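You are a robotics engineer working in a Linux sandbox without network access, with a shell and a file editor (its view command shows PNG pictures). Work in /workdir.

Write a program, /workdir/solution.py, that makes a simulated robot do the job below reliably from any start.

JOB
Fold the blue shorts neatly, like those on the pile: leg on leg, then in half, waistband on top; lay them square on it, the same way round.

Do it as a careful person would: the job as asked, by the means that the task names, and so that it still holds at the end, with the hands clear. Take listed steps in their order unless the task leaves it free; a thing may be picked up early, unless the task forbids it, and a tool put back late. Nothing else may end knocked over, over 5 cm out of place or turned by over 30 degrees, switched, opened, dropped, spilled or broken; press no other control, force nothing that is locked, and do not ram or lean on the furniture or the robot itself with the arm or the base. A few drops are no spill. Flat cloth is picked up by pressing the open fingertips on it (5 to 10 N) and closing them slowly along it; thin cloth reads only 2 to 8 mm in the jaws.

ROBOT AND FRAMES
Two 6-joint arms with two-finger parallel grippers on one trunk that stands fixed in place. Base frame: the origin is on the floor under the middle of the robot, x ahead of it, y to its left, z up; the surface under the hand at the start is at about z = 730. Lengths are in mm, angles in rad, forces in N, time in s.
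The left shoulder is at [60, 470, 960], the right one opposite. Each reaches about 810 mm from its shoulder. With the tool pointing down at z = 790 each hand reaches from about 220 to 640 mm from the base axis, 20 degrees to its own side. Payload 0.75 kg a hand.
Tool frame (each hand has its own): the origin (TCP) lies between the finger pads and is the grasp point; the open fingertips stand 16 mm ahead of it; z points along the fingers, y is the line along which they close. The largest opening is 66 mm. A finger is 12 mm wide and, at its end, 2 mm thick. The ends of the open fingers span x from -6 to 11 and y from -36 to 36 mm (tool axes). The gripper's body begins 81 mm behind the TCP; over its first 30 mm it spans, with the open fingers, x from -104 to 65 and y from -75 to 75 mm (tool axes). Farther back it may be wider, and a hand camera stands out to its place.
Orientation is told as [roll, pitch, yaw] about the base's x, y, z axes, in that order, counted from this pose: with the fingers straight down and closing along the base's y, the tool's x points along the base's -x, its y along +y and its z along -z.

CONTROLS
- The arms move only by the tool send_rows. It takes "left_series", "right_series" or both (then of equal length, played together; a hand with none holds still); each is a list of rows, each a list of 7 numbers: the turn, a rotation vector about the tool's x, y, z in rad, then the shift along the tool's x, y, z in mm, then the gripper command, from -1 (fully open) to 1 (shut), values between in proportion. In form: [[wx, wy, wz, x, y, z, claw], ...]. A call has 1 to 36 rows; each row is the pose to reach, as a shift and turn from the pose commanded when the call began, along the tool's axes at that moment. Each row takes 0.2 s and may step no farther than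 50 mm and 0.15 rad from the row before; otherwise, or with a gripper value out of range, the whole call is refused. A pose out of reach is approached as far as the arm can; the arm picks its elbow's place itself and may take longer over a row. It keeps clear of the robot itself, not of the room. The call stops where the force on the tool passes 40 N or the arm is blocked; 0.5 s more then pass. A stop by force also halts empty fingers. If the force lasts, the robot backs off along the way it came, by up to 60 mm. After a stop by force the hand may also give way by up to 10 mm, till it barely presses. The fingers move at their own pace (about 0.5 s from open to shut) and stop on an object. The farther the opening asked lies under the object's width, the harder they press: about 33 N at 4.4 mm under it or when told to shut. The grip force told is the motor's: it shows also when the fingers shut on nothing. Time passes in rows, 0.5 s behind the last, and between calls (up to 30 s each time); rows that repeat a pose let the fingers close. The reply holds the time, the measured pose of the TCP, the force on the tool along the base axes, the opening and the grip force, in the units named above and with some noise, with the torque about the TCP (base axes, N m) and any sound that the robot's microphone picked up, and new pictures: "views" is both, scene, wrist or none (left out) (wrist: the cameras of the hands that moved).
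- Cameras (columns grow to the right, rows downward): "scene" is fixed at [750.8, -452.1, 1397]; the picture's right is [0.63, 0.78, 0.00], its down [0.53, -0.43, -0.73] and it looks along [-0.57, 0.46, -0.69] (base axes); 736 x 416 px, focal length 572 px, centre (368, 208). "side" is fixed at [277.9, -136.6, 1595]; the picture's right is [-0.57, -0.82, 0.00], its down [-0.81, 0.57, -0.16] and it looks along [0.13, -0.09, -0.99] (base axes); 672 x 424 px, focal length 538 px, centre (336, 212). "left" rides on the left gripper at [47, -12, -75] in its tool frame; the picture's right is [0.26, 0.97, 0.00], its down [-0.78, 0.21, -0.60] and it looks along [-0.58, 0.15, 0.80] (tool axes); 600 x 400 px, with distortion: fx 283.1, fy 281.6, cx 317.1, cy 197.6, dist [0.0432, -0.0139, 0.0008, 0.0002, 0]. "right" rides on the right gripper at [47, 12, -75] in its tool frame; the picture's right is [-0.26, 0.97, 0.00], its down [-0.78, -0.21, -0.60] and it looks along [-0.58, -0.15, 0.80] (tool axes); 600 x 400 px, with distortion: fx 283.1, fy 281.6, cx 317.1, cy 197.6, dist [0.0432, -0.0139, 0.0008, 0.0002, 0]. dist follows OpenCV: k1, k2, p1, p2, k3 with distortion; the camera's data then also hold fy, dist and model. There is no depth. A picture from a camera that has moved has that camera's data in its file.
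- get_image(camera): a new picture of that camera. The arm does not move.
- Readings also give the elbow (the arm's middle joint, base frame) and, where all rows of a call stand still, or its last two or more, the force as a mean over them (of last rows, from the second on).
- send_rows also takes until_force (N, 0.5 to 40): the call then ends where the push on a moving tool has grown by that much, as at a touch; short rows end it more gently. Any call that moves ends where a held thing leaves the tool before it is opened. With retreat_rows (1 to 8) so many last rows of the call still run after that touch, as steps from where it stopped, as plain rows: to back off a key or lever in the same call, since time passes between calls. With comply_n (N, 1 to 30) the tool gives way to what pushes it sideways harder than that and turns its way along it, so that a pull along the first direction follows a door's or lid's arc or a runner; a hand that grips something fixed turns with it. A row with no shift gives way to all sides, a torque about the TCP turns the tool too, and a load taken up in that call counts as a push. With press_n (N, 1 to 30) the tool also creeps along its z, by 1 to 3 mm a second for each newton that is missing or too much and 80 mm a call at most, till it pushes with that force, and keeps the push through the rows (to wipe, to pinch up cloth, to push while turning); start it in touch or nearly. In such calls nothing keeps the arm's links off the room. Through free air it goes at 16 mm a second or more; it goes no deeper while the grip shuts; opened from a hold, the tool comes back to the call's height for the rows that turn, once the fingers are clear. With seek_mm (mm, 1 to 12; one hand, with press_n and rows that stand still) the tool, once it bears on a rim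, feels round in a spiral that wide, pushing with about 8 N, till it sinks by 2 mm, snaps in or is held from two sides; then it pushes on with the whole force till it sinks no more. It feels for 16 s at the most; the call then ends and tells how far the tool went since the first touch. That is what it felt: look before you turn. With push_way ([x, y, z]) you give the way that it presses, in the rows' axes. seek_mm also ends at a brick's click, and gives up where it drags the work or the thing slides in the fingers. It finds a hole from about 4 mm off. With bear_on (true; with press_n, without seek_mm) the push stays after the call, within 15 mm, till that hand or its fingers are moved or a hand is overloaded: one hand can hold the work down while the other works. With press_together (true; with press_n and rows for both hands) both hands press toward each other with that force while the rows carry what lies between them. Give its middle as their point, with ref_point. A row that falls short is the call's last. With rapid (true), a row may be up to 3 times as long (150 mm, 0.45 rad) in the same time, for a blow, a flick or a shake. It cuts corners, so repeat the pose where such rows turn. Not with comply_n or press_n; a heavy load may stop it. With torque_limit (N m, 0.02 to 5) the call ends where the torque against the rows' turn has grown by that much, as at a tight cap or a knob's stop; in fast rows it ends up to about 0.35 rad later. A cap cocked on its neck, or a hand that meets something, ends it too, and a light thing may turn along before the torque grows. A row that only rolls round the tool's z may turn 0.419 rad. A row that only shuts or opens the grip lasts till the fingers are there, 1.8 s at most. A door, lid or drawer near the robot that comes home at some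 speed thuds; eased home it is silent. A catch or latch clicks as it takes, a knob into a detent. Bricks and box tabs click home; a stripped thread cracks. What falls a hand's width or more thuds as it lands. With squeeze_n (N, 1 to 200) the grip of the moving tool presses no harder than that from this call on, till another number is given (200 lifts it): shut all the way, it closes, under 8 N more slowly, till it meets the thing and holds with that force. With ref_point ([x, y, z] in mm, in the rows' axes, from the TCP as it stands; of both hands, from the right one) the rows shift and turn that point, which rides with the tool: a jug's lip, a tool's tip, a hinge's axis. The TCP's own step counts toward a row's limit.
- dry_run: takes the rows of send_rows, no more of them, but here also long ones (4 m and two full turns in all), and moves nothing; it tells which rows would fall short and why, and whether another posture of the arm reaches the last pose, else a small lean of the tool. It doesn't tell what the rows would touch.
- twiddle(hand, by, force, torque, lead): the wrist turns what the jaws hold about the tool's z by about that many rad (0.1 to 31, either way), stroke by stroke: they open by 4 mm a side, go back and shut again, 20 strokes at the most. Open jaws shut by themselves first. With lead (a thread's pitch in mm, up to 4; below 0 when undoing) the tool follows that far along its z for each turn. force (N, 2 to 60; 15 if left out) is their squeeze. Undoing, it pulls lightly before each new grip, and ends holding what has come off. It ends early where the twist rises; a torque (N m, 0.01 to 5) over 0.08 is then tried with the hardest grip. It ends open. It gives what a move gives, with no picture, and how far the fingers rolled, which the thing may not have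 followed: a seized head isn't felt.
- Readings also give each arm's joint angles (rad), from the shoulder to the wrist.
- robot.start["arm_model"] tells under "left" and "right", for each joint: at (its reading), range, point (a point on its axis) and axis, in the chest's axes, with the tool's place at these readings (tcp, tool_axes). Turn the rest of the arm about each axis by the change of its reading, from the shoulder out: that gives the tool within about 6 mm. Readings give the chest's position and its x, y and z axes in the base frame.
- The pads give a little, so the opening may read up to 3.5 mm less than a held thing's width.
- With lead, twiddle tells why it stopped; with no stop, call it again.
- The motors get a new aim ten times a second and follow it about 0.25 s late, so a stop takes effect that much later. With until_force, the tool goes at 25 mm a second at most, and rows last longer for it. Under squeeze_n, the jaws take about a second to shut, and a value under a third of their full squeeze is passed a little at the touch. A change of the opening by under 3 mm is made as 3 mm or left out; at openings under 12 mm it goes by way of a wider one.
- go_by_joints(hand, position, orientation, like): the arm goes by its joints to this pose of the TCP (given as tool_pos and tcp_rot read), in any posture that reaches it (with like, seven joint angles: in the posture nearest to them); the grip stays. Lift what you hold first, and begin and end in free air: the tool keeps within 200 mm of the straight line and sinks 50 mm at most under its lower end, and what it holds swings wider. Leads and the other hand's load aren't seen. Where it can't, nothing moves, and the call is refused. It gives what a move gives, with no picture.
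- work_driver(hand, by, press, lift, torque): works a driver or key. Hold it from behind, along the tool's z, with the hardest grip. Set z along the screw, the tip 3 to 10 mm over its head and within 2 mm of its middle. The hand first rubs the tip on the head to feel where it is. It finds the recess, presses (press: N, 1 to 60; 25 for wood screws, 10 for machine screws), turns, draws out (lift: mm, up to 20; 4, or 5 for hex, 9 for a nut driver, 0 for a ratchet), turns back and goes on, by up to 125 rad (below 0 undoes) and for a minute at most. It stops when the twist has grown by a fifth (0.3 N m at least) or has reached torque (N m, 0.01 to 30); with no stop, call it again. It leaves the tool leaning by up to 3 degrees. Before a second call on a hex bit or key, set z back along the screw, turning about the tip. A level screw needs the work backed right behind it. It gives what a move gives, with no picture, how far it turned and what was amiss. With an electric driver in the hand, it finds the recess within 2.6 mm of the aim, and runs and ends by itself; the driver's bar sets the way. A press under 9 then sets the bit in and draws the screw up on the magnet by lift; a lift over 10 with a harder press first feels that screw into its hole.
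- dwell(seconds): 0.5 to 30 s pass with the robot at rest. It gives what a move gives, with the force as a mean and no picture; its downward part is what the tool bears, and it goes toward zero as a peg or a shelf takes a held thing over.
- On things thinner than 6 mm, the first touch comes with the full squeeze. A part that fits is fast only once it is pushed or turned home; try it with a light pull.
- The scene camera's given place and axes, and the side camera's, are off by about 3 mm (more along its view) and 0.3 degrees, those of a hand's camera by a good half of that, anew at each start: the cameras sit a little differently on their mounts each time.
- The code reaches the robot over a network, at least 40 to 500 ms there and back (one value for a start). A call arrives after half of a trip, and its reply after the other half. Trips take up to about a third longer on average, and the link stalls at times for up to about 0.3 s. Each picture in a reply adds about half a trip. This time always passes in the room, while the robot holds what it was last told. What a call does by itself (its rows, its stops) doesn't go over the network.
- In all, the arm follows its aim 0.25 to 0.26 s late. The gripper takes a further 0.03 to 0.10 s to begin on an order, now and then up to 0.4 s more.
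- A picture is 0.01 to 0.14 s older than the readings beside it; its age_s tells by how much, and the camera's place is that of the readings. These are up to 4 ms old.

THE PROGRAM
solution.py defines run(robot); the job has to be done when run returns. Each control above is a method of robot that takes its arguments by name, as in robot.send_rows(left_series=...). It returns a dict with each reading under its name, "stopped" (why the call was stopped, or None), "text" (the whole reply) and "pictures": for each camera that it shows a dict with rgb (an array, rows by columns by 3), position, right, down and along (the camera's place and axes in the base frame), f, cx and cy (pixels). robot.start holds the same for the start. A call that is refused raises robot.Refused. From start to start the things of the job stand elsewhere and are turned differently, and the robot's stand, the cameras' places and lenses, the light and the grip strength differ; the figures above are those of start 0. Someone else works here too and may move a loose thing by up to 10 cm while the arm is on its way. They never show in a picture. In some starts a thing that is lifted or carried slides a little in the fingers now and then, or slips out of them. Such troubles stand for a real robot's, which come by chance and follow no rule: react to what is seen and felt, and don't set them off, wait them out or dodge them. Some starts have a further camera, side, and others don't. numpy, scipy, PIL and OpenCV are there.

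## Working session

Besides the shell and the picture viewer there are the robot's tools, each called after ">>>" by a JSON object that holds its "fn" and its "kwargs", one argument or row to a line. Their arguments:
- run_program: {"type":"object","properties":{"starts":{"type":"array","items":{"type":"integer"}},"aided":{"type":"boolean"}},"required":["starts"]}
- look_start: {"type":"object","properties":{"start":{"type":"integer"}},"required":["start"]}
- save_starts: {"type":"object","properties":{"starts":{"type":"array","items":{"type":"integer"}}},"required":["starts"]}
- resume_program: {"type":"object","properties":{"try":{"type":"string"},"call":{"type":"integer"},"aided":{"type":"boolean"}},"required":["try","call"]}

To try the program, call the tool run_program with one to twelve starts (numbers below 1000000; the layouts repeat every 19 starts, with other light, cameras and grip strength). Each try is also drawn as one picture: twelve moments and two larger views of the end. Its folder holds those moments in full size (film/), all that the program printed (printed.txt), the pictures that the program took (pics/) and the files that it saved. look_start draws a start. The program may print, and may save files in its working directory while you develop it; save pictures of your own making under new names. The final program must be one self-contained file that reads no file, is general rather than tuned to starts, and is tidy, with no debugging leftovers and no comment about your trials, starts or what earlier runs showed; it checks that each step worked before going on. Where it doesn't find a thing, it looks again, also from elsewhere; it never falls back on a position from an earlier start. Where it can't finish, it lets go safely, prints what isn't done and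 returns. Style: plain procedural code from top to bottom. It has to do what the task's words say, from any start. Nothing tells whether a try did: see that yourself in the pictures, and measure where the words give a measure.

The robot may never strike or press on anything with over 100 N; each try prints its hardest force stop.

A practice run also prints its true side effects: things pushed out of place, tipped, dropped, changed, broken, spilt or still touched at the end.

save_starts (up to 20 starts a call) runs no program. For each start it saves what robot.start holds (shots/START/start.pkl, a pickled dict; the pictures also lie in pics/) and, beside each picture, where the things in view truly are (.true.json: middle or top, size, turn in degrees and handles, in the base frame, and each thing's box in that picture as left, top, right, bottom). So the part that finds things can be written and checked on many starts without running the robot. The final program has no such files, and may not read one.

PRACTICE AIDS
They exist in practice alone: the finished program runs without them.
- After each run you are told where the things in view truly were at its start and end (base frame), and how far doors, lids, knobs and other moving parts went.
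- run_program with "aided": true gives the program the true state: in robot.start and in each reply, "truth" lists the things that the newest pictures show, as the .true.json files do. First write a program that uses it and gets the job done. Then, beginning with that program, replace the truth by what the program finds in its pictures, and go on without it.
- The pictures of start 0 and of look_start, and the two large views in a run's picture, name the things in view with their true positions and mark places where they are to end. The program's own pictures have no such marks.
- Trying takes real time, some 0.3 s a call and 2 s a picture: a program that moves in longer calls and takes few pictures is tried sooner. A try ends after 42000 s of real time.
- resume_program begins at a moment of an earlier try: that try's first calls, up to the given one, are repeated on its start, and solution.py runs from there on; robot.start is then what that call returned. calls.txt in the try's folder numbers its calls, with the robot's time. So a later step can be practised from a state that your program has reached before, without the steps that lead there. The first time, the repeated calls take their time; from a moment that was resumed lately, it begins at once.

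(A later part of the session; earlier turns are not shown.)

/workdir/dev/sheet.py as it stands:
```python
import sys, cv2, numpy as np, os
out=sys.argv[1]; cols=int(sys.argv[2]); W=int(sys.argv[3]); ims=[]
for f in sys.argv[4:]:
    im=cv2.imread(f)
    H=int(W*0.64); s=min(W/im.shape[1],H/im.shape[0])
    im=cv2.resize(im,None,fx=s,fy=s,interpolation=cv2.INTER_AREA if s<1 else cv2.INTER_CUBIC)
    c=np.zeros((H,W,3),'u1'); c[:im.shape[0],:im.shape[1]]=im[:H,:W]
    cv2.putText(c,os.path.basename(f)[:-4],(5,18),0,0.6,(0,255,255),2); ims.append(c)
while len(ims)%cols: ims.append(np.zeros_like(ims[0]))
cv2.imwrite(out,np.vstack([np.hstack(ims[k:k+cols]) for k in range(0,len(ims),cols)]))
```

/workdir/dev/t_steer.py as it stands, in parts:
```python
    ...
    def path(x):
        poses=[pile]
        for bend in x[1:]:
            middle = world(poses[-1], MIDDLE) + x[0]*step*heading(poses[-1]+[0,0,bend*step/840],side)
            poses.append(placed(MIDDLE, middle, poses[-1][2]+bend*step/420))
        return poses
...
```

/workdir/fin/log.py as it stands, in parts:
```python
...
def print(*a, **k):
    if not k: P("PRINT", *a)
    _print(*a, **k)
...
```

View /workdir/pics/s.png

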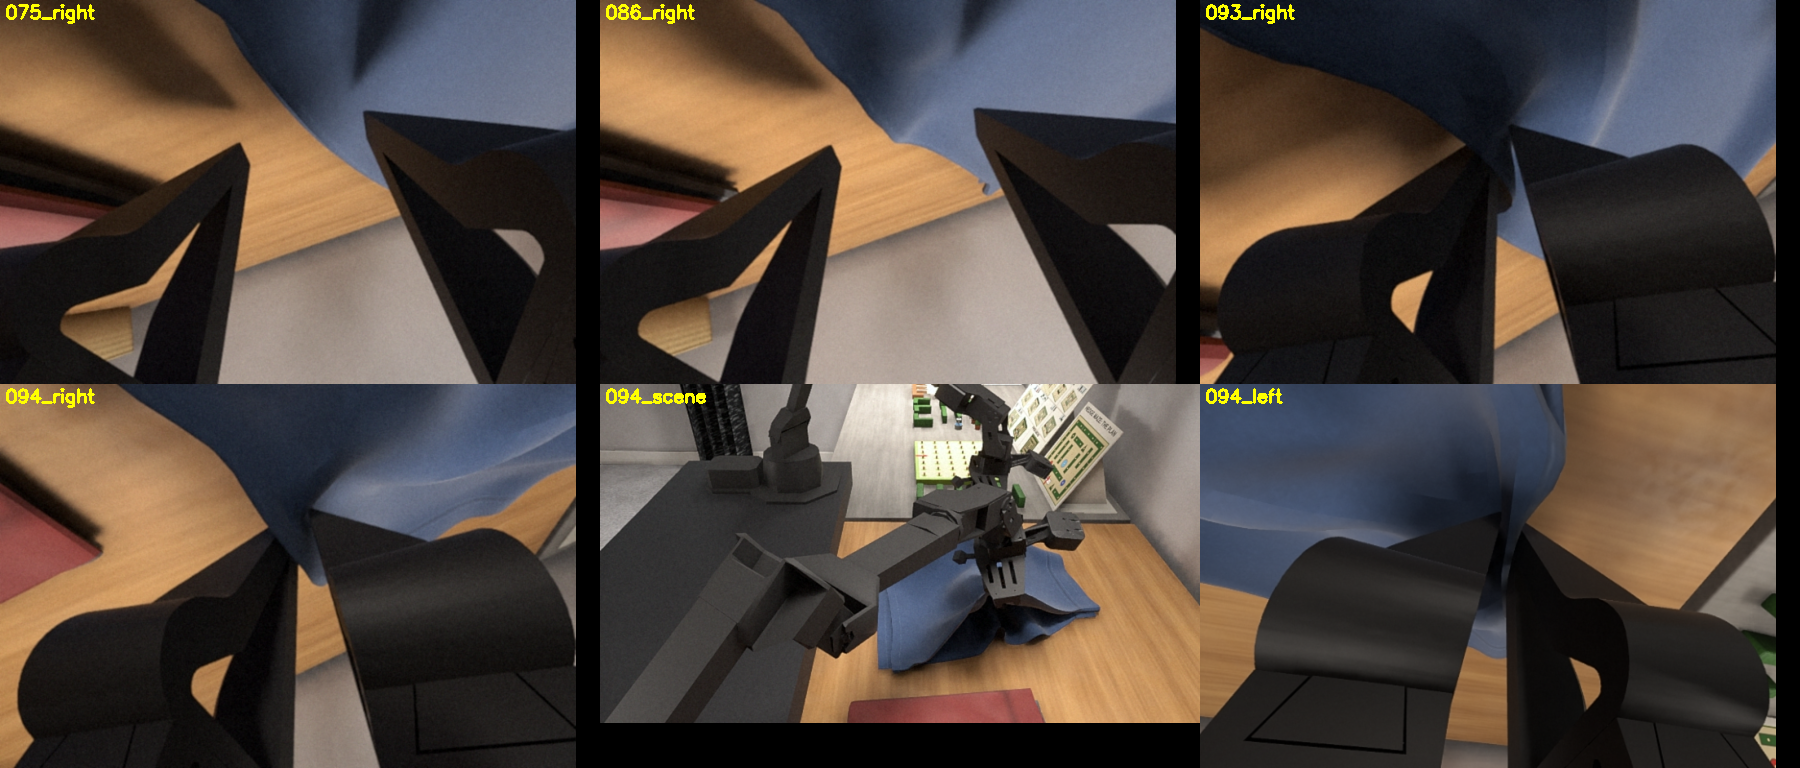

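```bash
cd /workdir; cat dev/t_pinch.py; python dev/t_pinch.py 039 040 042 2>&1 | cut -c1-220
```

```text
import sys,re,glob,os,ast,numpy as np
for d in sorted(glob.glob('/workdir/runs/0*_start*')):
    r=int(os.path.basename(d)[:3])
    if r<int(sys.argv[1]) or not os.path.exists(d+'/log.txt'): continue
    L=open(d+'/log.txt').read().split('\n')
    cur=None; ev=[]; off=None
    for l in L:
        m=re.search(r'T blue shorts (\[\[.*\]\])',l)
        if m:
            cur=np.array(ast.literal_eval(m.group(1)))
            if ev: ev[-1][2]=cur
        if l.startswith('offset right'): off=l[13:]
        if re.match(r'\[\d+\]',l): ev.append([l,off,cur])
    for i,(l,off,c) in enumerate(ev):
        if 'shut<pinch<lift_fold' in l:
            b=ev[i-1][2]
            def rr(l):
                m=re.search(r'\| r \[([^\]]*)\].*tilt=(\d+) roll=(\S+) Fz=(\S+) w=(\S+)',l); return m
            m=rr(l); t=rr(ev[i-1][0])
            s=f"{os.path.basename(d):13s} out(lower) hem {b[0,1]-b[1,1]:3d} waist {b[3,1]-b[2,1]:3d} off {off:14s} tipy-edge {int(t.group(1).split()[1])-(b[1,1]*.51+b[2,1]*.49):4.0f} tilt {m.group(2)} roll {m.group(3)} w {m.group(5):7s} shut dx {(c-b)[:2,0]}"
            for j in (1,2):
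                if i+j<len(ev) and re.search(r'\] lift_fold_line',ev[i+j][0]):
                    q=rr(ev[i+j][0]); s+=f" | z {q.group(1).split()[2]} w {q.group(5):7s} dx {(ev[i+j][2]-c)[:2,0]} dy {(ev[i+j][2]-c)[:2,1]}"
            print(s)
039_start190  out(lower) hem   3 waist   1 off [-6.4  9.8]    tipy-edge    3 tilt 44 roll 6.1 w 9.0/17  shut dx [20 20] | z 837 w 8.7/18  dx [81 59] dy [-14  -8]
039_start192  out(lower) hem  -6 waist   0 off [1.5 2.1]      tipy-edge   -7 tilt 46 roll 6.0 w 3.4/29  shut dx [17 16] | z 840 w 3.1/29  dx [63 45] dy [-10  -4]
039_start193  out(lower) hem   5 waist  -1 off [-8.   3.2]    tipy-edge    1 tilt 43 roll 5.8 w 7.2/16  shut dx [16 17] | z 837 w 7.0/15  dx [59 53] dy [1 2]
039_start194  out(lower) hem   3 waist   5 off [ 7.6 11.1]    tipy-edge    2 tilt 47 roll 5.7 w 7.8/20  shut dx [13  8] | z 841 w 6.8/17  dx [58 52] dy [-4  0]
039_start196  out(lower) hem  -7 waist  -1 off [1.9 9.5]      tipy-edge   -6 tilt 48 roll 6.0 w 5.3/9   shut dx [19 13] | z 744 w 2.8/32  dx [6 1] dy [-3  1]
039_start196  out(lower) hem  -5 waist  -2 off [10.9 14.1]    tipy-edge    5 tilt 39 roll 9.3 w 5.2/7   shut dx [8 7] | z 847 w 4.0/3   dx [46 46] dy [3 5]
039_start198  out(lower) hem  -2 waist  -5 off [ 4.3 10.6]    tipy-edge    2 tilt 40 roll 6.2 w 9.1/28  shut dx [16 14] | z 843 w 7.6/24  dx [77 62] dy [-14 -10]
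039_start203  out(lower) hem   6 waist   6 off [-9.9  5.5]    tipy-edge    5 tilt 30 roll 5.9 w 7.5/16  shut dx [14 15] | z 843 w 7.0/14  dx [73 72] dy [-17 -14]
039_start205  out(lower) hem   4 waist   9 off [4.  4.8]      tipy-edge   -1 tilt 40 roll 6.2 w 7.5/17  shut dx [12 11] | z 845 w 7.2/18  dx [63 53] dy [-7  0]
039_start206  out(lower) hem  13 waist   1 off [-9.   2.5]    tipy-edge   -0 tilt 47 roll 6.3 w 7.9/12  shut dx [11  9] | z 849 w 7.4/10  dx [67 53] dy [-2  2]
039_start207  out(lower) hem  -2 waist   2 off [-6.1 10.8]    tipy-edge   -4 tilt 43 roll 6.0 w 8.6/32  shut dx [13 10] | z 840 w 8.3/32  dx [58 53] dy [-6 -3]
039_start208  out(lower) hem   2 waist   5 off [-2.1  7.6]    tipy-edge   -1 tilt 47 roll 5.8 w 9.0/20  shut dx [15 13] | z 843 w 8.6/18  dx [72 62] dy [-6 -2]
040_start209  out(lower) hem   8 waist   5 off [-5.   4.9]    tipy-edge    4 tilt 47 roll 6.2 w 8.3/18  shut dx [17 17] | z 840 w 7.4/16  dx [78 67] dy [-15 -10]
040_start210  out(lower) hem   1 waist   0 off [-5.4  8.5]    tipy-edge    1 tilt 36 roll 10.0 w 7.8/30  shut dx [16 15] | z 839 w 7.5/30  dx [52 49] dy [8 8]
040_start211  out(lower) hem   4 waist   5 off [-0.7  2.9]    tipy-edge   -6 tilt 39 roll 6.1 w 8.7/18  shut dx [17 16] | z 841 w 8.1/17  dx [73 63] dy [-5 -4]
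040_start214  out(lower) hem   1 waist   2 off [-0.6 12.7]    tipy-edge   -1 tilt 37 roll 5.8 w 3.1/33  shut dx [18 16] | z 841 w 3.1/32  dx [62 51] dy [-9 -5]
040_start216  out(lower) hem  -9 waist  -1 off [3.4 2. ]      tipy-edge    0 tilt 41 roll 5.9 w 9.4/24  shut dx [17 12] | z 844 w 9.0/23  dx [59 48] dy [ 5 10]
040_start218  out(lower) hem   4 waist   2 off [ 7.9 11.5]    tipy-edge    3 tilt 42 roll 5.9 w 7.0/10  shut dx [17  6] | z 848 w 6.6/8   dx [66 59] dy [-6 -5]
040_start219  out(lower) hem   2 waist   0 off [ 0.9 14.6]    tipy-edge    2 tilt 34 roll 6.0 w 8.4/32  shut dx [13 12] | z 841 w 8.0/30  dx [70 57] dy [-10  -7]
040_start220  out(lower) hem -10 waist  -3 off [-9.7 10.2]    tipy-edge   -3 tilt 34 roll 6.1 w 8.8/21  shut dx [13 11] | z 837 w 8.4/20  dx [59 53] dy [-5 -4]
040_start221  out(lower) hem   1 waist   0 off [5.1 2.8]      tipy-edge   -5 tilt 47 roll 6.2 w 7.7/31  shut dx [11  9] | z 844 w 7.0/30  dx [64 50] dy [-5 -1]
040_start222  out(lower) hem   5 waist  -3 off [-5.7  8.3]    tipy-edge    3 tilt 41 roll 6.1 w 6.5/20  shut dx [14 11] | z 847 w 6.1/19  dx [75 74] dy [-11 -10]
040_start223  out(lower) hem   3 waist   1 off [-1.9  5.9]    tipy-edge    5 tilt 41 roll 5.8 w 8.9/17  shut dx [15 12] | z 845 w 8.9/16  dx [73 63] dy [-10  -4]
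040_start226  out(lower) hem   2 waist   1 off [10.2  6.1]    tipy-edge    0 tilt 48 roll 6.3 w 8.6/18  shut dx [9 8] | z 845 w 7.3/13  dx [60 51] dy [-2  2]
042_start192  out(lower) hem  -1 waist   1 off [2.3 5.1]      tipy-edge   -4 tilt 46 roll 5.9 w 8.2/15  shut dx [16 13] | z 841 w 7.8/15  dx [52 50] dy [1 5]
042_start196  out(lower) hem   5 waist   1 off [-9.4  5.9]    tipy-edge    0 tilt 37 roll 6.0 w 7.7/12  shut dx [14 12] | z 841 w 7.1/11  dx [58 52] dy [-9 -6]
042_start203  out(lower) hem   9 waist   4 off [-8.4  6. ]    tipy-edge    7 tilt 33 roll 6.1 w 8.2/14  shut dx [17 16] | z 849 w 7.8/12  dx [69 64] dy [-6  0]
042_start210  out(lower) hem  -7 waist   1 off [ 2.9 10. ]    tipy-edge   -6 tilt 47 roll 6.4 w 6.1/15  shut dx [27 19] | z 838 w 4.2/33  dx [66 62] dy [-10 -11]
042_start212  out(lower) hem  17 waist   9 off [-11.    2.6]  tipy-edge    5 tilt 47 roll 6.3 w 6.6/18  shut dx [12 13] | z 839 w 6.6/17  dx [51 47] dy [-5 -2]
042_start213  out(lower) hem   0 waist   4 off [-11.7   4.7]  tipy-edge    1 tilt 36 roll 9.7 w 3.0/33  shut dx [15 14] | z 739 w 2.7/33  dx [ 0 -1] dy [0 0]
042_start213  out(lower) hem   2 waist   6 off [4.3 6.2]      tipy-edge    5 tilt 40 roll 9.6 w 6.8/22  shut dx [6 4] | z 841 w 5.9/20  dx [43 21] dy [ 6 23]
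042_start215  out(lower) hem  -4 waist  -1 off [-1.1 13.8]    tipy-edge    1 tilt 42 roll 6.1 w 7.2/15  shut dx [13 12] | z 842 w 6.8/14  dx [58 51] dy [-8 -2]
042_start217  out(lower) hem   5 waist   3 off [-6.5 10.1]    tipy-edge    6 tilt 38 roll 5.9 w 8.3/32  shut dx [15 13] | z 843 w 7.1/30  dx [78 65] dy [-15 -11]
042_start220  out(lower) hem   0 waist   2 off [-2.9  5.9]    tipy-edge    1 tilt 42 roll 6.3 w 7.2/16  shut dx [15 15] | z 837 w 7.0/15  dx [63 61] dy [-8 -7]
042_start224  out(lower) hem   9 waist   1 off [-0.3  2.5]    tipy-edge   -5 tilt 46 roll 6.0 w 7.8/11  shut dx [8 7] | z 842 w 7.4/10  dx [40 39] dy [4 4]
042_start225  out(lower) hem  18 waist   6 off [-13.4   1.2]  tipy-edge    1 tilt 47 roll 6.2 w 6.5/16  shut dx [15 16] | z 838 w 6.2/16  dx [64 61] dy [-2  0]
```

```bash
cd /workdir; cat dev/t_box.py; python dev/t_box.py 042; python dev/t_box.py 040; python dev/t_box.py 039
```

```text
import sys; sys.path.insert(0,'/workdir/dev'); import replay as R, numpy as np, glob, os
for r in sys.argv[1:]:
  for d in sorted(glob.glob(f'/workdir/runs/{r}_start*')):
    run=os.path.basename(d); T={}
    for n,stage,p,x in R.replies(run):
        if stage in('laid','measured'):
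            for t in x.get('truth') or []: T[t['name']]=t
    if 'folded red shorts' not in T: print(run,'-'); continue
    red,b=T['folded red shorts'],T['blue shorts']; a=np.radians(red['yaw']+90); A=np.array([[np.cos(a),np.sin(a)],[-np.sin(a),np.cos(a)]])
    L=lambda p:((np.array(p)[...,:2]-red['centre'][:2])@A.T)
    C,O,N=L(b['corners']),L(b['own_corners']),L(b['neck']); P=np.vstack([C,O,N])
    lo,hi=P.min(0),P.max(0)
    print(run.ljust(13),'size',(hi-lo).round(),'over near %3.0f far %3.0f left %3.0f right %3.0f'%(-139-lo[0],hi[0]-139,hi[1]-158.5,-158.5-lo[1]),'nearL',C[3].round(),'nearR',C[0].round(),'neck',N.round(),'hem',O[:2].round().tolist(),'waist',O[2:].round().tolist(),'top',b['top_z'],'mid',L(b['centre']).round())
042_start192  size [271. 312.] over near   2 far -10 left  12 right -16 nearL [-114.  170.] nearR [-141. -101.] neck [127. 164.] hem [[50.0, -142.0], [78.0, -139.0]] waist [[120.0, -25.0], [129.0, -21.0]] top 800.0 mid [-14.  35.]
042_start196  size [266. 307.] over near  -2 far -10 left   3 right -13 nearL [-123.  157.] nearR [-137. -104.] neck [126. 162.] hem [[61.0, -144.0], [76.0, -145.0]] waist [[125.0, -27.0], [129.0, -23.0]] top 796.0 mid [-12.  31.]
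042_start203  size [275. 307.] over near -10 far   8 left  -4 right  -6 nearL [-118.  153.] nearR [-129. -113.] neck [141. 150.] hem [[49.0, -146.0], [74.0, -153.0]] waist [[137.0, -44.0], [147.0, -26.0]] top 794.0 mid [-4. 23.]
042_start210  size [301. 325.] over near  17 far   6 left   0 right   7 nearL [-123.  159.] nearR [-156. -126.] neck [145. 136.] hem [[6.0, -166.0], [32.0, -162.0]] waist [[129.0, -47.0], [126.0, -57.0]] top 794.0 mid [-25.  15.]
042_start212  size [278. 312.] over near -15 far  15 left -10 right   4 nearL [-114.  149.] nearR [-124. -109.] neck [152. 137.] hem [[65.0, -130.0], [75.0, -163.0]] waist [[141.0, -59.0], [149.0, -38.0]] top 795.0 mid [ 1. 17.]
042_start213  size [317. 375.] over near   5 far  34 left  86 right -28 nearL [-122.  171.] nearR [-144.  -91.] neck [127. 179.] hem [[44.0, -131.0], [88.0, 205.0]] waist [[173.0, 73.0], [129.0, -19.0]] top 798.0 mid [13. 93.]
042_start214 -
042_start215  size [277. 305.] over near  -6 far   5 left   1 right -13 nearL [136. 159.] nearR [-133.  139.] neck [136. 159.] hem [[60.0, -141.0], [86.0, -146.0]] waist [[144.0, -32.0], [141.0, -36.0]] top 793.0 mid [-7. 19.]
042_start217  size [279. 313.] over near   0 far   1 left  -5 right   1 nearL [139. 153.] nearR [-126.  147.] neck [139. 153.] hem [[28.0, -159.0], [71.0, -153.0]] waist [[140.0, -41.0], [139.0, -34.0]] top 795.0 mid [-13.  16.]
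042_start220  size [278. 313.] over near  -2 far   3 left  -4 right  -1 nearL [141. 155.] nearR [-137.  142.] neck [140. 154.] hem [[56.0, -141.0], [62.0, -158.0]] waist [[139.0, -43.0], [142.0, -27.0]] top 795.0 mid [-13.  19.]
042_start224  size [274. 304.] over near -13 far   9 left   2 right -16 nearL [148. 157.] nearR [-111.  161.] neck [148. 157.] hem [[72.0, -133.0], [82.0, -143.0]] waist [[141.0, -38.0], [142.0, -33.0]] top 792.0 mid [-2. 25.]
042_start225  size [287. 305.] over near  -4 far  13 left  -6 right  -7 nearL [152. 138.] nearR [-122.  153.] neck [152. 138.] hem [[54.0, -140.0], [64.0, -152.0]] waist [[144.0, -57.0], [139.0, -48.0]] top 794.0 mid [-5. 17.]
040_start209  size [275. 307.] over near -13 far  10 left  -4 right  -6 nearL [146. 154.] nearR [-116.  147.] neck [144. 154.] hem [[56.0, -148.0], [81.0, -153.0]] waist [[146.0, -42.0], [149.0, -30.0]] top 800.0 mid [-4. 16.]
040_start210  size [268. 307.] over near  -5 far  -5 left  -6 right  -4 nearL [-134.  143.] nearR [-134. -126.] neck [134. 152.] hem [[37.0, -154.0], [61.0, -153.0]] waist [[132.0, -39.0], [129.0, -36.0]] top 794.0 mid [-20.  17.]
040_start211  size [279. 319.] over near  -5 far   5 left  -0 right   3 nearL [-104.  158.] nearR [-134. -114.] neck [144. 145.] hem [[55.0, -161.0], [81.0, -152.0]] waist [[134.0, -51.0], [140.0, -41.0]] top 794.0 mid [-1. 15.]
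040_start214  size [299. 330.] over near  23 far  -2 left  37 right -25 nearL [-124.  196.] nearR [-162.  -78.] neck [136. 163.] hem [[15.0, -134.0], [34.0, -123.0]] waist [[111.0, -17.0], [114.0, -31.0]] top 790.0 mid [-28.  52.]
040_start216  size [273. 305.] over near  -6 far   1 left   1 right -13 nearL [-133.  148.] nearR [-130. -125.] neck [140. 159.] hem [[41.0, -146.0], [86.0, -130.0]] waist [[136.0, -29.0], [137.0, -33.0]] top 794.0 mid [-14.  26.]
040_start218  size [268. 305.] over near -11 far   0 left  -7 right  -5 nearL [139. 151.] nearR [-120.  148.] neck [139. 151.] hem [[43.0, -154.0], [82.0, -151.0]] waist [[135.0, -39.0], [137.0, -41.0]] top 792.0 mid [-9. 17.]
040_start219  size [289. 312.] over near  -2 far  13 left -13 right   8 nearL [152. 141.] nearR [-117.  145.] neck [152. 141.] hem [[30.0, -167.0], [61.0, -164.0]] waist [[144.0, -47.0], [143.0, -50.0]] top 793.0 mid [-7. 12.]
040_start220  size [260. 335.] over near -21 far   2 left  17 right   1 nearL [131. 175.] nearR [-110.  143.] neck [133. 161.] hem [[56.0, -160.0], [126.0, -55.0]] waist [[122.0, 60.0], [141.0, -35.0]] top 811.0 mid [22. 53.]
040_start221  size [286. 296.] over near   2 far   6 left -10 right -11 nearL [-137.  149.] nearR [-141. -116.] neck [145. 143.] hem [[31.0, -145.0], [77.0, -148.0]] waist [[138.0, -51.0], [133.0, -46.0]] top 796.0 mid [-13.  19.]
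040_start222  size [272. 327.] over near  -4 far  -1 left  -3 right  13 nearL [-107.  154.] nearR [-135. -118.] neck [136. 156.] hem [[37.0, -156.0], [56.0, -171.0]] waist [[129.0, -30.0], [138.0, -38.0]] top 802.0 mid [-10.  18.]
040_start223  size [272. 309.] over near -10 far   4 left   2 right  -9 nearL [-129.  150.] nearR [-124. -123.] neck [139. 160.] hem [[48.0, -149.0], [88.0, -132.0]] waist [[140.0, -31.0], [143.0, -29.0]] top 796.0 mid [-12.  25.]
040_start226  size [269. 304.] over near  -3 far  -6 left  -1 right -12 nearL [-126.  150.] nearR [-136. -107.] neck [131. 158.] hem [[55.0, -144.0], [78.0, -146.0]] waist [[128.0, -33.0], [133.0, -26.0]] top 797.0 mid [-13.  23.]
039_start190  size [277. 311.] over near  -7 far   6 left   4 right  -9 nearL [145. 151.] nearR [-111.  162.] neck [143. 145.] hem [[43.0, -149.0], [74.0, -147.0]] waist [[127.0, -52.0], [140.0, -31.0]] top 797.0 mid [-8. 25.]
039_start192  size [261. 320.] over near -10 far  -7 left -10 right  12 nearL [-118.  141.] nearR [-129. -123.] neck [132. 149.] hem [[36.0, -171.0], [78.0, -152.0]] waist [[94.0, -35.0], [128.0, -43.0]] top 801.0 mid [-12.  19.]
039_start193  size [287. 306.] over near  -1 far  10 left  -1 right -11 nearL [-121.  158.] nearR [-138. -115.] neck [149. 144.] hem [[47.0, -147.0], [68.0, -148.0]] waist [[141.0, -48.0], [140.0, -48.0]] top 795.0 mid [-10.  19.]
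039_start194  size [278. 308.] over near  -3 far   4 left  11 right -20 nearL [143. 155.] nearR [-127.  170.] neck [143. 155.] hem [[36.0, -138.0], [73.0, -126.0]] waist [[128.0, -34.0], [132.0, -34.0]] top 793.0 mid [-19.  33.]
039_start196  size [280. 307.] over near  -3 far   4 left   2 right -11 nearL [-127.  157.] nearR [-136. -109.] neck [143. 159.] hem [[57.0, -147.0], [92.0, -123.0]] waist [[138.0, -26.0], [137.0, -34.0]] top 793.0 mid [-7. 31.]
039_start198  size [281. 325.] over near  -3 far   6 left  -7 right  15 nearL [144. 150.] nearR [-120.  152.] neck [144. 149.] hem [[26.0, -174.0], [59.0, -163.0]] waist [[145.0, -38.0], [141.0, -43.0]] top 793.0 mid [-10.  13.]
039_start203  size [270. 319.] over near -16 far   7 left  -5 right   7 nearL [-114.  148.] nearR [-123. -130.] neck [132. 152.] hem [[42.0, -166.0], [77.0, -161.0]] waist [[135.0, -42.0], [146.0, -30.0]] top 799.0 mid [-4. 14.]
039_start204 -
039_start205  size [279. 295.] over near -12 far  13 left -10 right -12 nearL [150. 149.] nearR [-127.  137.] neck [150. 149.] hem [[34.0, -146.0], [77.0, -136.0]] waist [[137.0, -49.0], [152.0, -36.0]] top 801.0 mid [-9. 19.]
039_start206  size [280. 317.] over near  -3 far   5 left   2 right  -2 nearL [142. 160.] nearR [-136.  134.] neck [142. 160.] hem [[49.0, -148.0], [77.0, -157.0]] waist [[144.0, -37.0], [143.0, -32.0]] top 797.0 mid [-7. 18.]
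039_start207  size [261. 309.] over near -13 far  -4 left -13 right   5 nearL [-116.  144.] nearR [-126. -119.] neck [130. 142.] hem [[44.0, -164.0], [78.0, -158.0]] waist [[117.0, -46.0], [135.0, -32.0]] top 800.0 mid [-6. 14.]
039_start208  size [277. 306.] over near  -0 far  -0 left  -5 right  -7 nearL [-130.  154.] nearR [-139. -115.] neck [139. 154.] hem [[44.0, -152.0], [83.0, -137.0]] waist [[127.0, -38.0], [137.0, -35.0]] top 791.0 mid [-14.  23.]
```

```bash
cd /workdir; grep -l "squeeze_n" runs/*/solution.py dev/*.py fin/*.py 2>/dev/null | head -20; ls dev; cat fin/x3.py; cat fin/x2.py; cat fin/x4.py; sed -n '/KEEP fetched/,/KEEP laid/p' runs/040_start220/log.txt | grep -v "T folded" | cut -c1-200
```

```text
runs/024_start0/solution.py
runs/024_start14/solution.py
runs/024_start15/solution.py
runs/024_start3/solution.py
runs/024_start4/solution.py
runs/024_start8/solution.py
dev/e16.py
build.py
col.py
core.py
dbg.py
e1.py
e10.py
e11.py
e12.py
e13.py
e14.py
e15.py
e16.py
e2.py
e3.py
e4.py
e5.py
e6.py
e7.py
e8.py
e9.py
f1.py
f2.py
f3.py
f4.py
f5.py
f6.py
f7.py
fem.py
fem2.py
fem3.py
fem4.py
fem5.py
fem6.py
fem7.py
fem8.py
fem9.py
g1.py
g2.py
lay.py
lib0.py
lib1.py
mock.py
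motion.py
motion2.py
ortho.py
outl.pkl
replay.py
see2.py
sheet.py
t1.py
t2.py
t3.py
t4.py
t5.py
t6.py
t_box.py
t_corner.py
t_drag.py
t_hover.py
t_left.py
t_left2.py
t_len.py
t_off.py
t_pinch.py
t_push.py
t_rel.py
t_stage.py
t_steer.py
t_under.py
top.py
tops.sh
vis0.py
def has_both_legs(spot, up, inward):
    carry(robot, {RIGHT: [(at_height(world(halved, spot + [0, inward]), TABLE + up), halved[2])]}, hold=2, views="wrist")
for beside in BESIDE:
    pinch(robot, HALVED, halved, FOLD_EDGES, TABLE + 5, 46.0, beside, force=9, pace=8, follow=0.45) if False else None
def lift_fold_line():
    pinch(robot, HALVED, halved, {RIGHT: FOLD_EDGES[RIGHT]}, TABLE + 5, 46.0, BESIDE[0], force=9, pace=8, follow=0.45)
    spot = local(halved, where(RIGHT)[0][:2])
    for up, inward in ((30, 15), (45, 25), (60, 30), (80, 35)):
        has_both_legs(spot, up, inward)
lift_fold_line()
pile = lay_on_pile(robot, halved, pile)
pile, out = measure(robot, pile)
G = play.__globals__
G["lift_fold_line"] = lambda robot, h: (halved, spots)
plain_move, plain_release = G["move"], G["release"]
def stepwise(robot, ways, **k):
    for i in range(len(ways[LEFT])):
        plain_move(robot, {h: w[i:i + 1] for h, w in ways.items()}, views="both")
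def release2(robot, *a):
    keep("down", pile=pile, halved=halved, home=home)
    if STEPWISE: G["move"] = stepwise
    plain_release(robot, *a); G["move"] = plain_move
G["release"] = release2
pile = lay_on_pile(robot, halved, pile)
measure(robot, pile)
KEEP fetched after call 57
[58] hover<pinch<lift_fold_line<lay t=137.3 real=1704 | l [455 267 762] d=[-1  0  4] tilt=5 roll=-5.4 Fz=2.5 w=45.0/0 | r [470  20 766] d=[5 7 8] tilt=34 roll=4.6 Fz=2.6 w=46.0/0
offset left [-3.3 -8. ]
offset right [-9.7 10.2]
[59] settle<pinch<lift_fold_line<la t=139.5 real=1712 | l [456 261 758] d=[1 1 0] tilt=5 roll=-4.7 Fz=2.2 w=45.0/0 | r [467  23 759] d=[ 2 -2  1] tilt=32 roll=4.7 Fz=2.4 w=46.0/0
[60] settle<pinch<lift_fold_line<la t=141.2 real=1718 | r [463  25 760] d=[-2  0  2] tilt=33 roll=5.2 Fz=1.0 w=46.0/0
[61] touch<pinch<lift_fold_line<lay t=143.1 real=1857 | l [457 259 732] d=[ 1  0 -7] tilt=5 roll=-4.9 Fz=13.1 w=45.2/1 | r [466  30 736] d=[2 5 7] tilt=34 roll=5.5 Fz=9.9 w=46.0/0
[62] shut<pinch<lift_fold_line<lay_ t=144.8 real=2003 | l [461 240 734] d=[ 5  2 -5] tilt=5 roll=-5.2 Fz=10.4 w=8.8/29 | r [475  49 737] d=[11  3  8] tilt=34 roll=6.1 Fz=10.2 w=8.8/21
      T blue shorts [[250, -42, 740], [248, -31, 732], [701, 103, 734], [705, 100, 751]] neck [696 292 744] top 758.0
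[63] has_both_legs<lift_fold_line<l t=146.6 real=2123 | r [473  65 749] d=[ -1  -4 -23] tilt=25 roll=18.8 Fz=-2.6 w=8.4/20
      T blue shorts [[261, -42, 741], [255, -30, 732], [701, 103, 734], [705, 100, 750]] neck [695 292 744] top 776.0
LEFTBEHIND -0.7 [[-1, -1, -1, -1, -1], [-1, -1, -1, -1, -1], [-1, -1, -1, -1, -1], [-1, -1, -1, -1, 0], [-1, -1, -1, -1, 0], [-1, -1, -1, -1, 0], [-1, -1, -1, -1, 0], [0, -1, -1, 0, 0], [1, 1, 0, 0, 0
[64] lift_fold_line<lay_on_pile t=148.8 real=2236 | l [456 240 851] d=[ -5   0 -19] tilt=2 roll=1.1 Fz=-5.8 w=7.0/24 | r [473  48 837] d=[ -2  -1 -33] tilt=22 roll=16.2 Fz=-3.8 w=8.4/20
      T blue shorts [[309, -47, 739], [301, -35, 732], [668, 112, 734], [670, 109, 749]] neck [648 301 739] top 867.0
TIPS {'left': array([232.4, -40.9]), 'right': array([ 241.8, -232.6])} [7.0, 8.4]
KEEP held after call 64
mismatch red 0.0 lay_on_pile
[65] lay_on_pile t=150.9 real=2306 | l [ 462  238 1018] d=[  1  -3 -20] tilt=2 roll=1.1 Fz=-5.4 w=7.0/25 | r [ 482   54 1006] d=[  7   5 -32] tilt=35 roll=25.0 Fz=-4.3 w=8.2/19
      T blue shorts [[434, 4, 812], [480, 1, 794], [506, 113, 775], [539, 105, 791]] neck [526 284 812] top 1034.0
[66] lead<lay_on_pile t=154.4 real=2415 | l [ 534  -94 1010] d=[-8 -7 -4] tilt=55 roll=-38.6 Fz=0.8 w=6.8/24 | r [ 563 -284 1018] d=[-1  2  4] tilt=3 roll=1.0 Fz=-3.4 w=8.0/19
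      T blue shorts [[501, -336, 838], [536, -268, 754], [516, -175, 763], [626, -232, 793]] neck [563 -49 788] top 1045.0
[67] lead<lay_on_pile t=156.1 real=2466 | l [530 -87 938] d=[-1  1  1] tilt=46 roll=-33.7 Fz=0.1 w=6.8/24 | r [ 554 -288  919] d=[  0  -1 -18] tilt=2 roll=-0.4 Fz=-3.8 w=8.0/19
      T blue shorts [[524, -344, 738], [537, -269, 754], [515, -172, 765], [619, -208, 731]] neck [532 -37 735] top 950.0
[68] lead<lay_on_pile t=159.0 real=2576 | l [ 316 -100  806] d=[10  8 -4] tilt=12 roll=-11.2 Fz=0.4 w=6.8/24 | r [ 338 -309  827] d=[ 8 -1 17] tilt=2 roll=1.1 Fz=0.4 w=8.0/19
      T blue shorts [[483, -363, 758], [534, -266, 758], [507, -161, 764], [560, -239, 785]] neck [531 -47 779] top 853.0
[69] lead<lay_on_pile t=160.3 real=2639 | l [ 294 -108  779] d=[5 2 1] tilt=10 roll=-9.7 Fz=3.7 w=6.8/24 | r [ 312 -308  789] d=[ 1  2 11] tilt=1 roll=0.3 Fz=3.0 w=8.0/18
      T blue shorts [[471, -368, 762], [532, -260, 762], [512, -148, 764], [543, -237, 792]] neck [512 -47 802] top 815.0
[70] lead<lay_on_pile t=161.5 real=2686 | l [ 289 -110  777] d=[ 0  0 -1] tilt=10 roll=-9.7 Fz=2.3 w=6.8/24 | r [ 310 -309  779] d=[-2  0  1] tilt=0 roll=-0.1 Fz=2.8 w=8.0/19
      T blue shorts [[471, -368, 763], [530, -258, 764], [514, -143, 764], [541, -235, 792]] neck [506 -45 805] top 813.0
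[71] release<lay_on_pile t=163.8 real=2777 | l [273 -60 836] d=[-11   0 -27] tilt=8 roll=-7.5 Fz=-3.3 w=55.6/0 | r [ 309 -363  851] d=[ -7  -4 -12] tilt=2 roll=-0.9 Fz=-4.9 w=56.0/0
      T blue shorts [[454, -364, 763], [519, -256, 763], [508, -141, 763], [533, -236, 789]] neck [514 -40 795] top 811.0
KEEP laid after call 71
```

```bash
cd /workdir; cat dev/e16.py | head -70; for s in 0 14 15 3 4 8; do echo == $s; grep -h "VARIANT" runs/024_start$s/log.txt | cut -c1-200; grep -h "w=" runs/024_start$s/log.txt | tail -14 | grep -o "^\[[0-9]*\] [a-z_<]*\|w=[0-9./]*" | tr '\n' ' '; echo; done
```

```text
BASE = dict(stretch=(26, 6, 12), corner=34.0, taut=12, inset=(15, 4), sweep=50, line=211.0, edge=(56.0, 10), side=(0, -6), taken=(15, 4),
            path=((223, 240), (173, 170), (83, 100), (30, 50), (0, 20)), let_go=(50.0, 35, (3, 6, 9, 12, 25, 55, 85)), extra=None, squeeze={})
VARIANTS = {0: dict(extra="slide", squeeze=dict(squeeze_n=30)),
            4: dict(extra="pat", let_go=(36.0, 0, (3, 6, 10, 25, 55, 85))),
            3: dict(path=((223, 240), (193, 170), (100, 90), (45, 35), (0, 16)), extra="flap"),
            15: dict(edge=(46.0, 9), stretch=(36, 6, 12), extra="slide"),
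            8: dict(path=((205, 240), (160, 170), (80, 100), (30, 55), (0, 26)), extra="pat", squeeze=dict(squeeze_n=30)),
            14: dict(squeeze=dict(squeeze_n=30), edge=(50.0, 10), let_go=(56.0, 50, (0, 0, 2, 4, 6, 25, 55, 85)))}


def run(robot):
    k = which(robot); V.update(BASE); V.update(VARIANTS[k]); P(VARIANTS[k]); robot = Spy(robot); begin(robot)
    try:
        shorts, pile = survey(robot); keep("surveyed", shorts=shorts, pile=pile)
        middle = shorts[1]
        turned = turn_spread(robot, shorts, pile, middle); keep("turned", turned=turned, pile=pile)
        halved = fold_leg_on_leg(robot, turned); keep("halved", halved=halved, pile=pile)
        halved = turn_back(robot, halved, pile, middle); keep("back", halved=halved, pile=pile)
        home, pile = fetch_pile(robot, pile, halved); keep("fetched", halved=halved, pile=pile, home=home)
        lay_on_pile(robot, halved, pile); keep("laid", pile=pile, home=home)
        P("OVER", overhangs(look(robot, *over_packet(pile)), pile)); report("pile", pile); keep("measured", pile=pile, home=home)
        if V["extra"]:
            if V["extra"] == "slide":
                slide(robot, FOLDED, glide(pile, pile + [12, 12, 0], MIDDLE, 4), {LEFT: (110, -45), RIGHT: (110, -235)}, PILE_TOP + 18, 4)
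            else:
                spots = {LEFT: (25, -45), RIGHT: (25, -240)} if V["extra"] == "pat" else {LEFT: (215, -30), RIGHT: (150, -215)}
                hover(robot, {hand: (world(pile, spots[hand]), pile[2] + np.pi / 2 * (V["extra"] != "pat") * (1 if hand == RIGHT else -1), 50.0, np.zeros(2)) for hand in HANDS}, PILE_TOP + 28)
                touch(robot, HANDS, PILE_TOP + 14)
                if V["extra"] == "flap":
                    move(robot, {hand: [(state["plan"][hand][0] + at_height(15 * unit(pile[2]), 0),)] for hand in HANDS}, 8, hold=1, press_n=4)
                resync(HANDS); release(robot, HANDS, 50.0)
            P("OVER", overhangs(look(robot, *over_packet(pile)), pile)); report("pile", pile); keep("extra", pile=pile, home=home)
        return_pile(robot, pile, home)
    except (Failed, SystemError) as why:
        P("FAILED", why); look(robot, both((340, 300, 1040), -0.5, 0.0))
== 0
[86] touch<slide w=49.7/0 w=50.0/0 [87] touch<slide w=50.0/0 [88] touch<slide w=50.0/0 [89] slide w=50.0/1 w=50.0/0 [90] release<slide w=49.7/0 w=50.0/0 [91] shoot<look w=63.7/0 w=65.9/0 [92] shoot<look w=63.7/0 [95] return_pile w=65.9/0 w=63.7/0 [96] settle<return_pile w=63.7/0 [97] settle<return_pile w=63.7/0 [98] settle<return_pile w=63.7/0 [99] return_pile w=63.7/0 [100] return_pile w=63.7/0 [101] shoot<look<return_pile w=63.7/0 
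== 14
[70] lift_fold_line<lay_on_pile w=4.0/23 w=7.8/16 [71] lay_on_pile w=3.8/23 w=7.6/15 [73] lead<lay_on_pile w=3.8/23 w=7.6/15 [75] lead<lay_on_pile w=3.8/23 w=7.6/15 [77] lead<lay_on_pile w=3.8/23 w=7.6/15 [79] release<lay_on_pile w=55.7/0 w=55.9/0 [80] shoot<look w=65.7/0 w=64.6/0 [81] shoot<look w=65.7/0 [84] return_pile w=64.6/0 w=65.7/0 [85] settle<return_pile w=65.7/0 [86] settle<return_pile w=65.7/0 [87] return_pile w=65.7/0 [88] return_pile w=65.7/0 [89] shoot<look<return_pile w=65.7/0 
== 15
[87] settle<slide w=49.6/0 w=50.2/0 [88] touch<slide w=49.6/0 w=50.2/0 [89] touch<slide w=50.2/0 [90] touch<slide w=50.2/0 [91] slide w=49.8/1 w=50.2/0 [92] release<slide w=49.6/0 w=50.2/0 [93] shoot<look w=66.0/0 w=63.4/0 [94] shoot<look w=66.0/0 [97] return_pile w=63.4/0 w=66.0/0 [98] settle<return_pile w=66.0/0 [99] settle<return_pile w=66.0/0 [100] return_pile w=66.0/0 [101] return_pile w=66.0/0 [102] shoot<look<return_pile w=66.0/0 
== 3
[81] shoot<look w=63.6/0 [84] hover w=49.5/0 w=51.6/0 [85] touch w=49.5/0 w=48.6/0 [86] touch w=48.6/0 [87] touch w=48.6/0 [88]  w=49.2/0 w=49.2/1 [89] release w=49.5/0 w=48.6/0 [90] shoot<look w=63.6/0 w=63.9/0 [91] shoot<look w=63.6/0 [94] return_pile w=63.9/0 w=63.6/0 [95] settle<return_pile w=63.6/0 [96] return_pile w=63.6/0 [97] return_pile w=63.6/0 [98] shoot<look<return_pile w=63.6/0 
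== 4
[81] shoot<look w=63.8/0 [84] hover w=49.8/0 w=49.8/0 [85] touch w=49.8/0 w=49.8/0 [86] touch w=49.8/0 [87] touch w=49.8/0 [88] touch w=50.2/0 [89] release w=49.8/0 w=49.8/0 [90] shoot<look w=65.0/0 w=66.1/0 [91] shoot<look w=65.0/0 [94] return_pile w=66.1/0 w=65.0/0 [95] settle<return_pile w=65.0/0 [96] return_pile w=65.0/1 [97] return_pile w=65.0/0 [98] shoot<look<return_pile w=65.0/0 
== 8
[84] hover w=50.0/0 w=51.3/0 [85] touch w=50.2/1 w=51.3/0 [86] touch w=50.2/0 [87] touch w=50.2/0 [88] touch w=50.2/0 [89] release w=50.0/0 w=50.2/0 [90] shoot<look w=65.9/0 w=65.9/0 [91] shoot<look w=65.9/0 [94] return_pile w=65.9/0 w=65.9/0 [95] settle<return_pile w=65.9/0 [96] settle<return_pile w=65.9/0 [97] return_pile w=65.9/0 [98] return_pile w=65.9/0 [99] shoot<look<return_pile w=65.9/0 
```

```bash
cd /workdir; python - <<'E'
import glob,os,re,sys,pickle
sys.path.insert(0,'dev')
out=[]
for run in ['042_start213','040_start220','042_start210','042_start192','042_start196','042_start203','042_start212','042_start215','042_start217','042_start220','042_start224','042_start225']:
    fs=sorted(glob.glob(f'runs/{run}/pics/*_scene.png'))
    c=[f for f in fs if os.path.exists(f.replace('_scene','_left')) and os.path.exists(f.replace('_scene','_right'))]
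    out.append(c[-1]); print(c)
os.system('python dev/sheet.py pics/s.png 3 660 '+' '.join(out))
E
```

```text
['runs/042_start213/pics/000_scene.png', 'runs/042_start213/pics/035_scene.png', 'runs/042_start213/pics/036_scene.png', 'runs/042_start213/pics/094_scene.png']
['runs/040_start220/pics/000_scene.png', 'runs/040_start220/pics/034_scene.png', 'runs/040_start220/pics/035_scene.png', 'runs/040_start220/pics/081_scene.png']
['runs/042_start210/pics/000_scene.png', 'runs/042_start210/pics/036_scene.png', 'runs/042_start210/pics/037_scene.png', 'runs/042_start210/pics/080_scene.png']
['runs/042_start192/pics/000_scene.png', 'runs/042_start192/pics/036_scene.png', 'runs/042_start192/pics/037_scene.png', 'runs/042_start192/pics/083_scene.png']
['runs/042_start196/pics/000_scene.png', 'runs/042_start196/pics/035_scene.png', 'runs/042_start196/pics/036_scene.png', 'runs/042_start196/pics/081_scene.png']
['runs/042_start203/pics/000_scene.png', 'runs/042_start203/pics/031_scene.png', 'runs/042_start203/pics/032_scene.png', 'runs/042_start203/pics/077_scene.png']
['runs/042_start212/pics/000_scene.png', 'runs/042_start212/pics/033_scene.png', 'runs/042_start212/pics/034_scene.png', 'runs/042_start212/pics/078_scene.png']
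['runs/042_start215/pics/000_scene.png', 'runs/042_start215/pics/033_scene.png', 'runs/042_start215/pics/034_scene.png', 'runs/042_start215/pics/078_scene.png']
['runs/042_start217/pics/000_scene.png', 'runs/042_start217/pics/039_scene.png', 'runs/042_start217/pics/040_scene.png', 'runs/042_start217/pics/088_scene.png']
['runs/042_start220/pics/000_scene.png', 'runs/042_start220/pics/035_scene.png', 'runs/042_start220/pics/036_scene.png', 'runs/042_start220/pics/082_scene.png']
['runs/042_start224/pics/000_scene.png', 'runs/042_start224/pics/034_scene.png', 'runs/042_start224/pics/035_scene.png', 'runs/042_start224/pics/080_scene.png']
['runs/042_start225/pics/000_scene.png', 'runs/042_start225/pics/037_scene.png', 'runs/042_start225/pics/038_scene.png', 'runs/042_start225/pics/082_scene.png']
```

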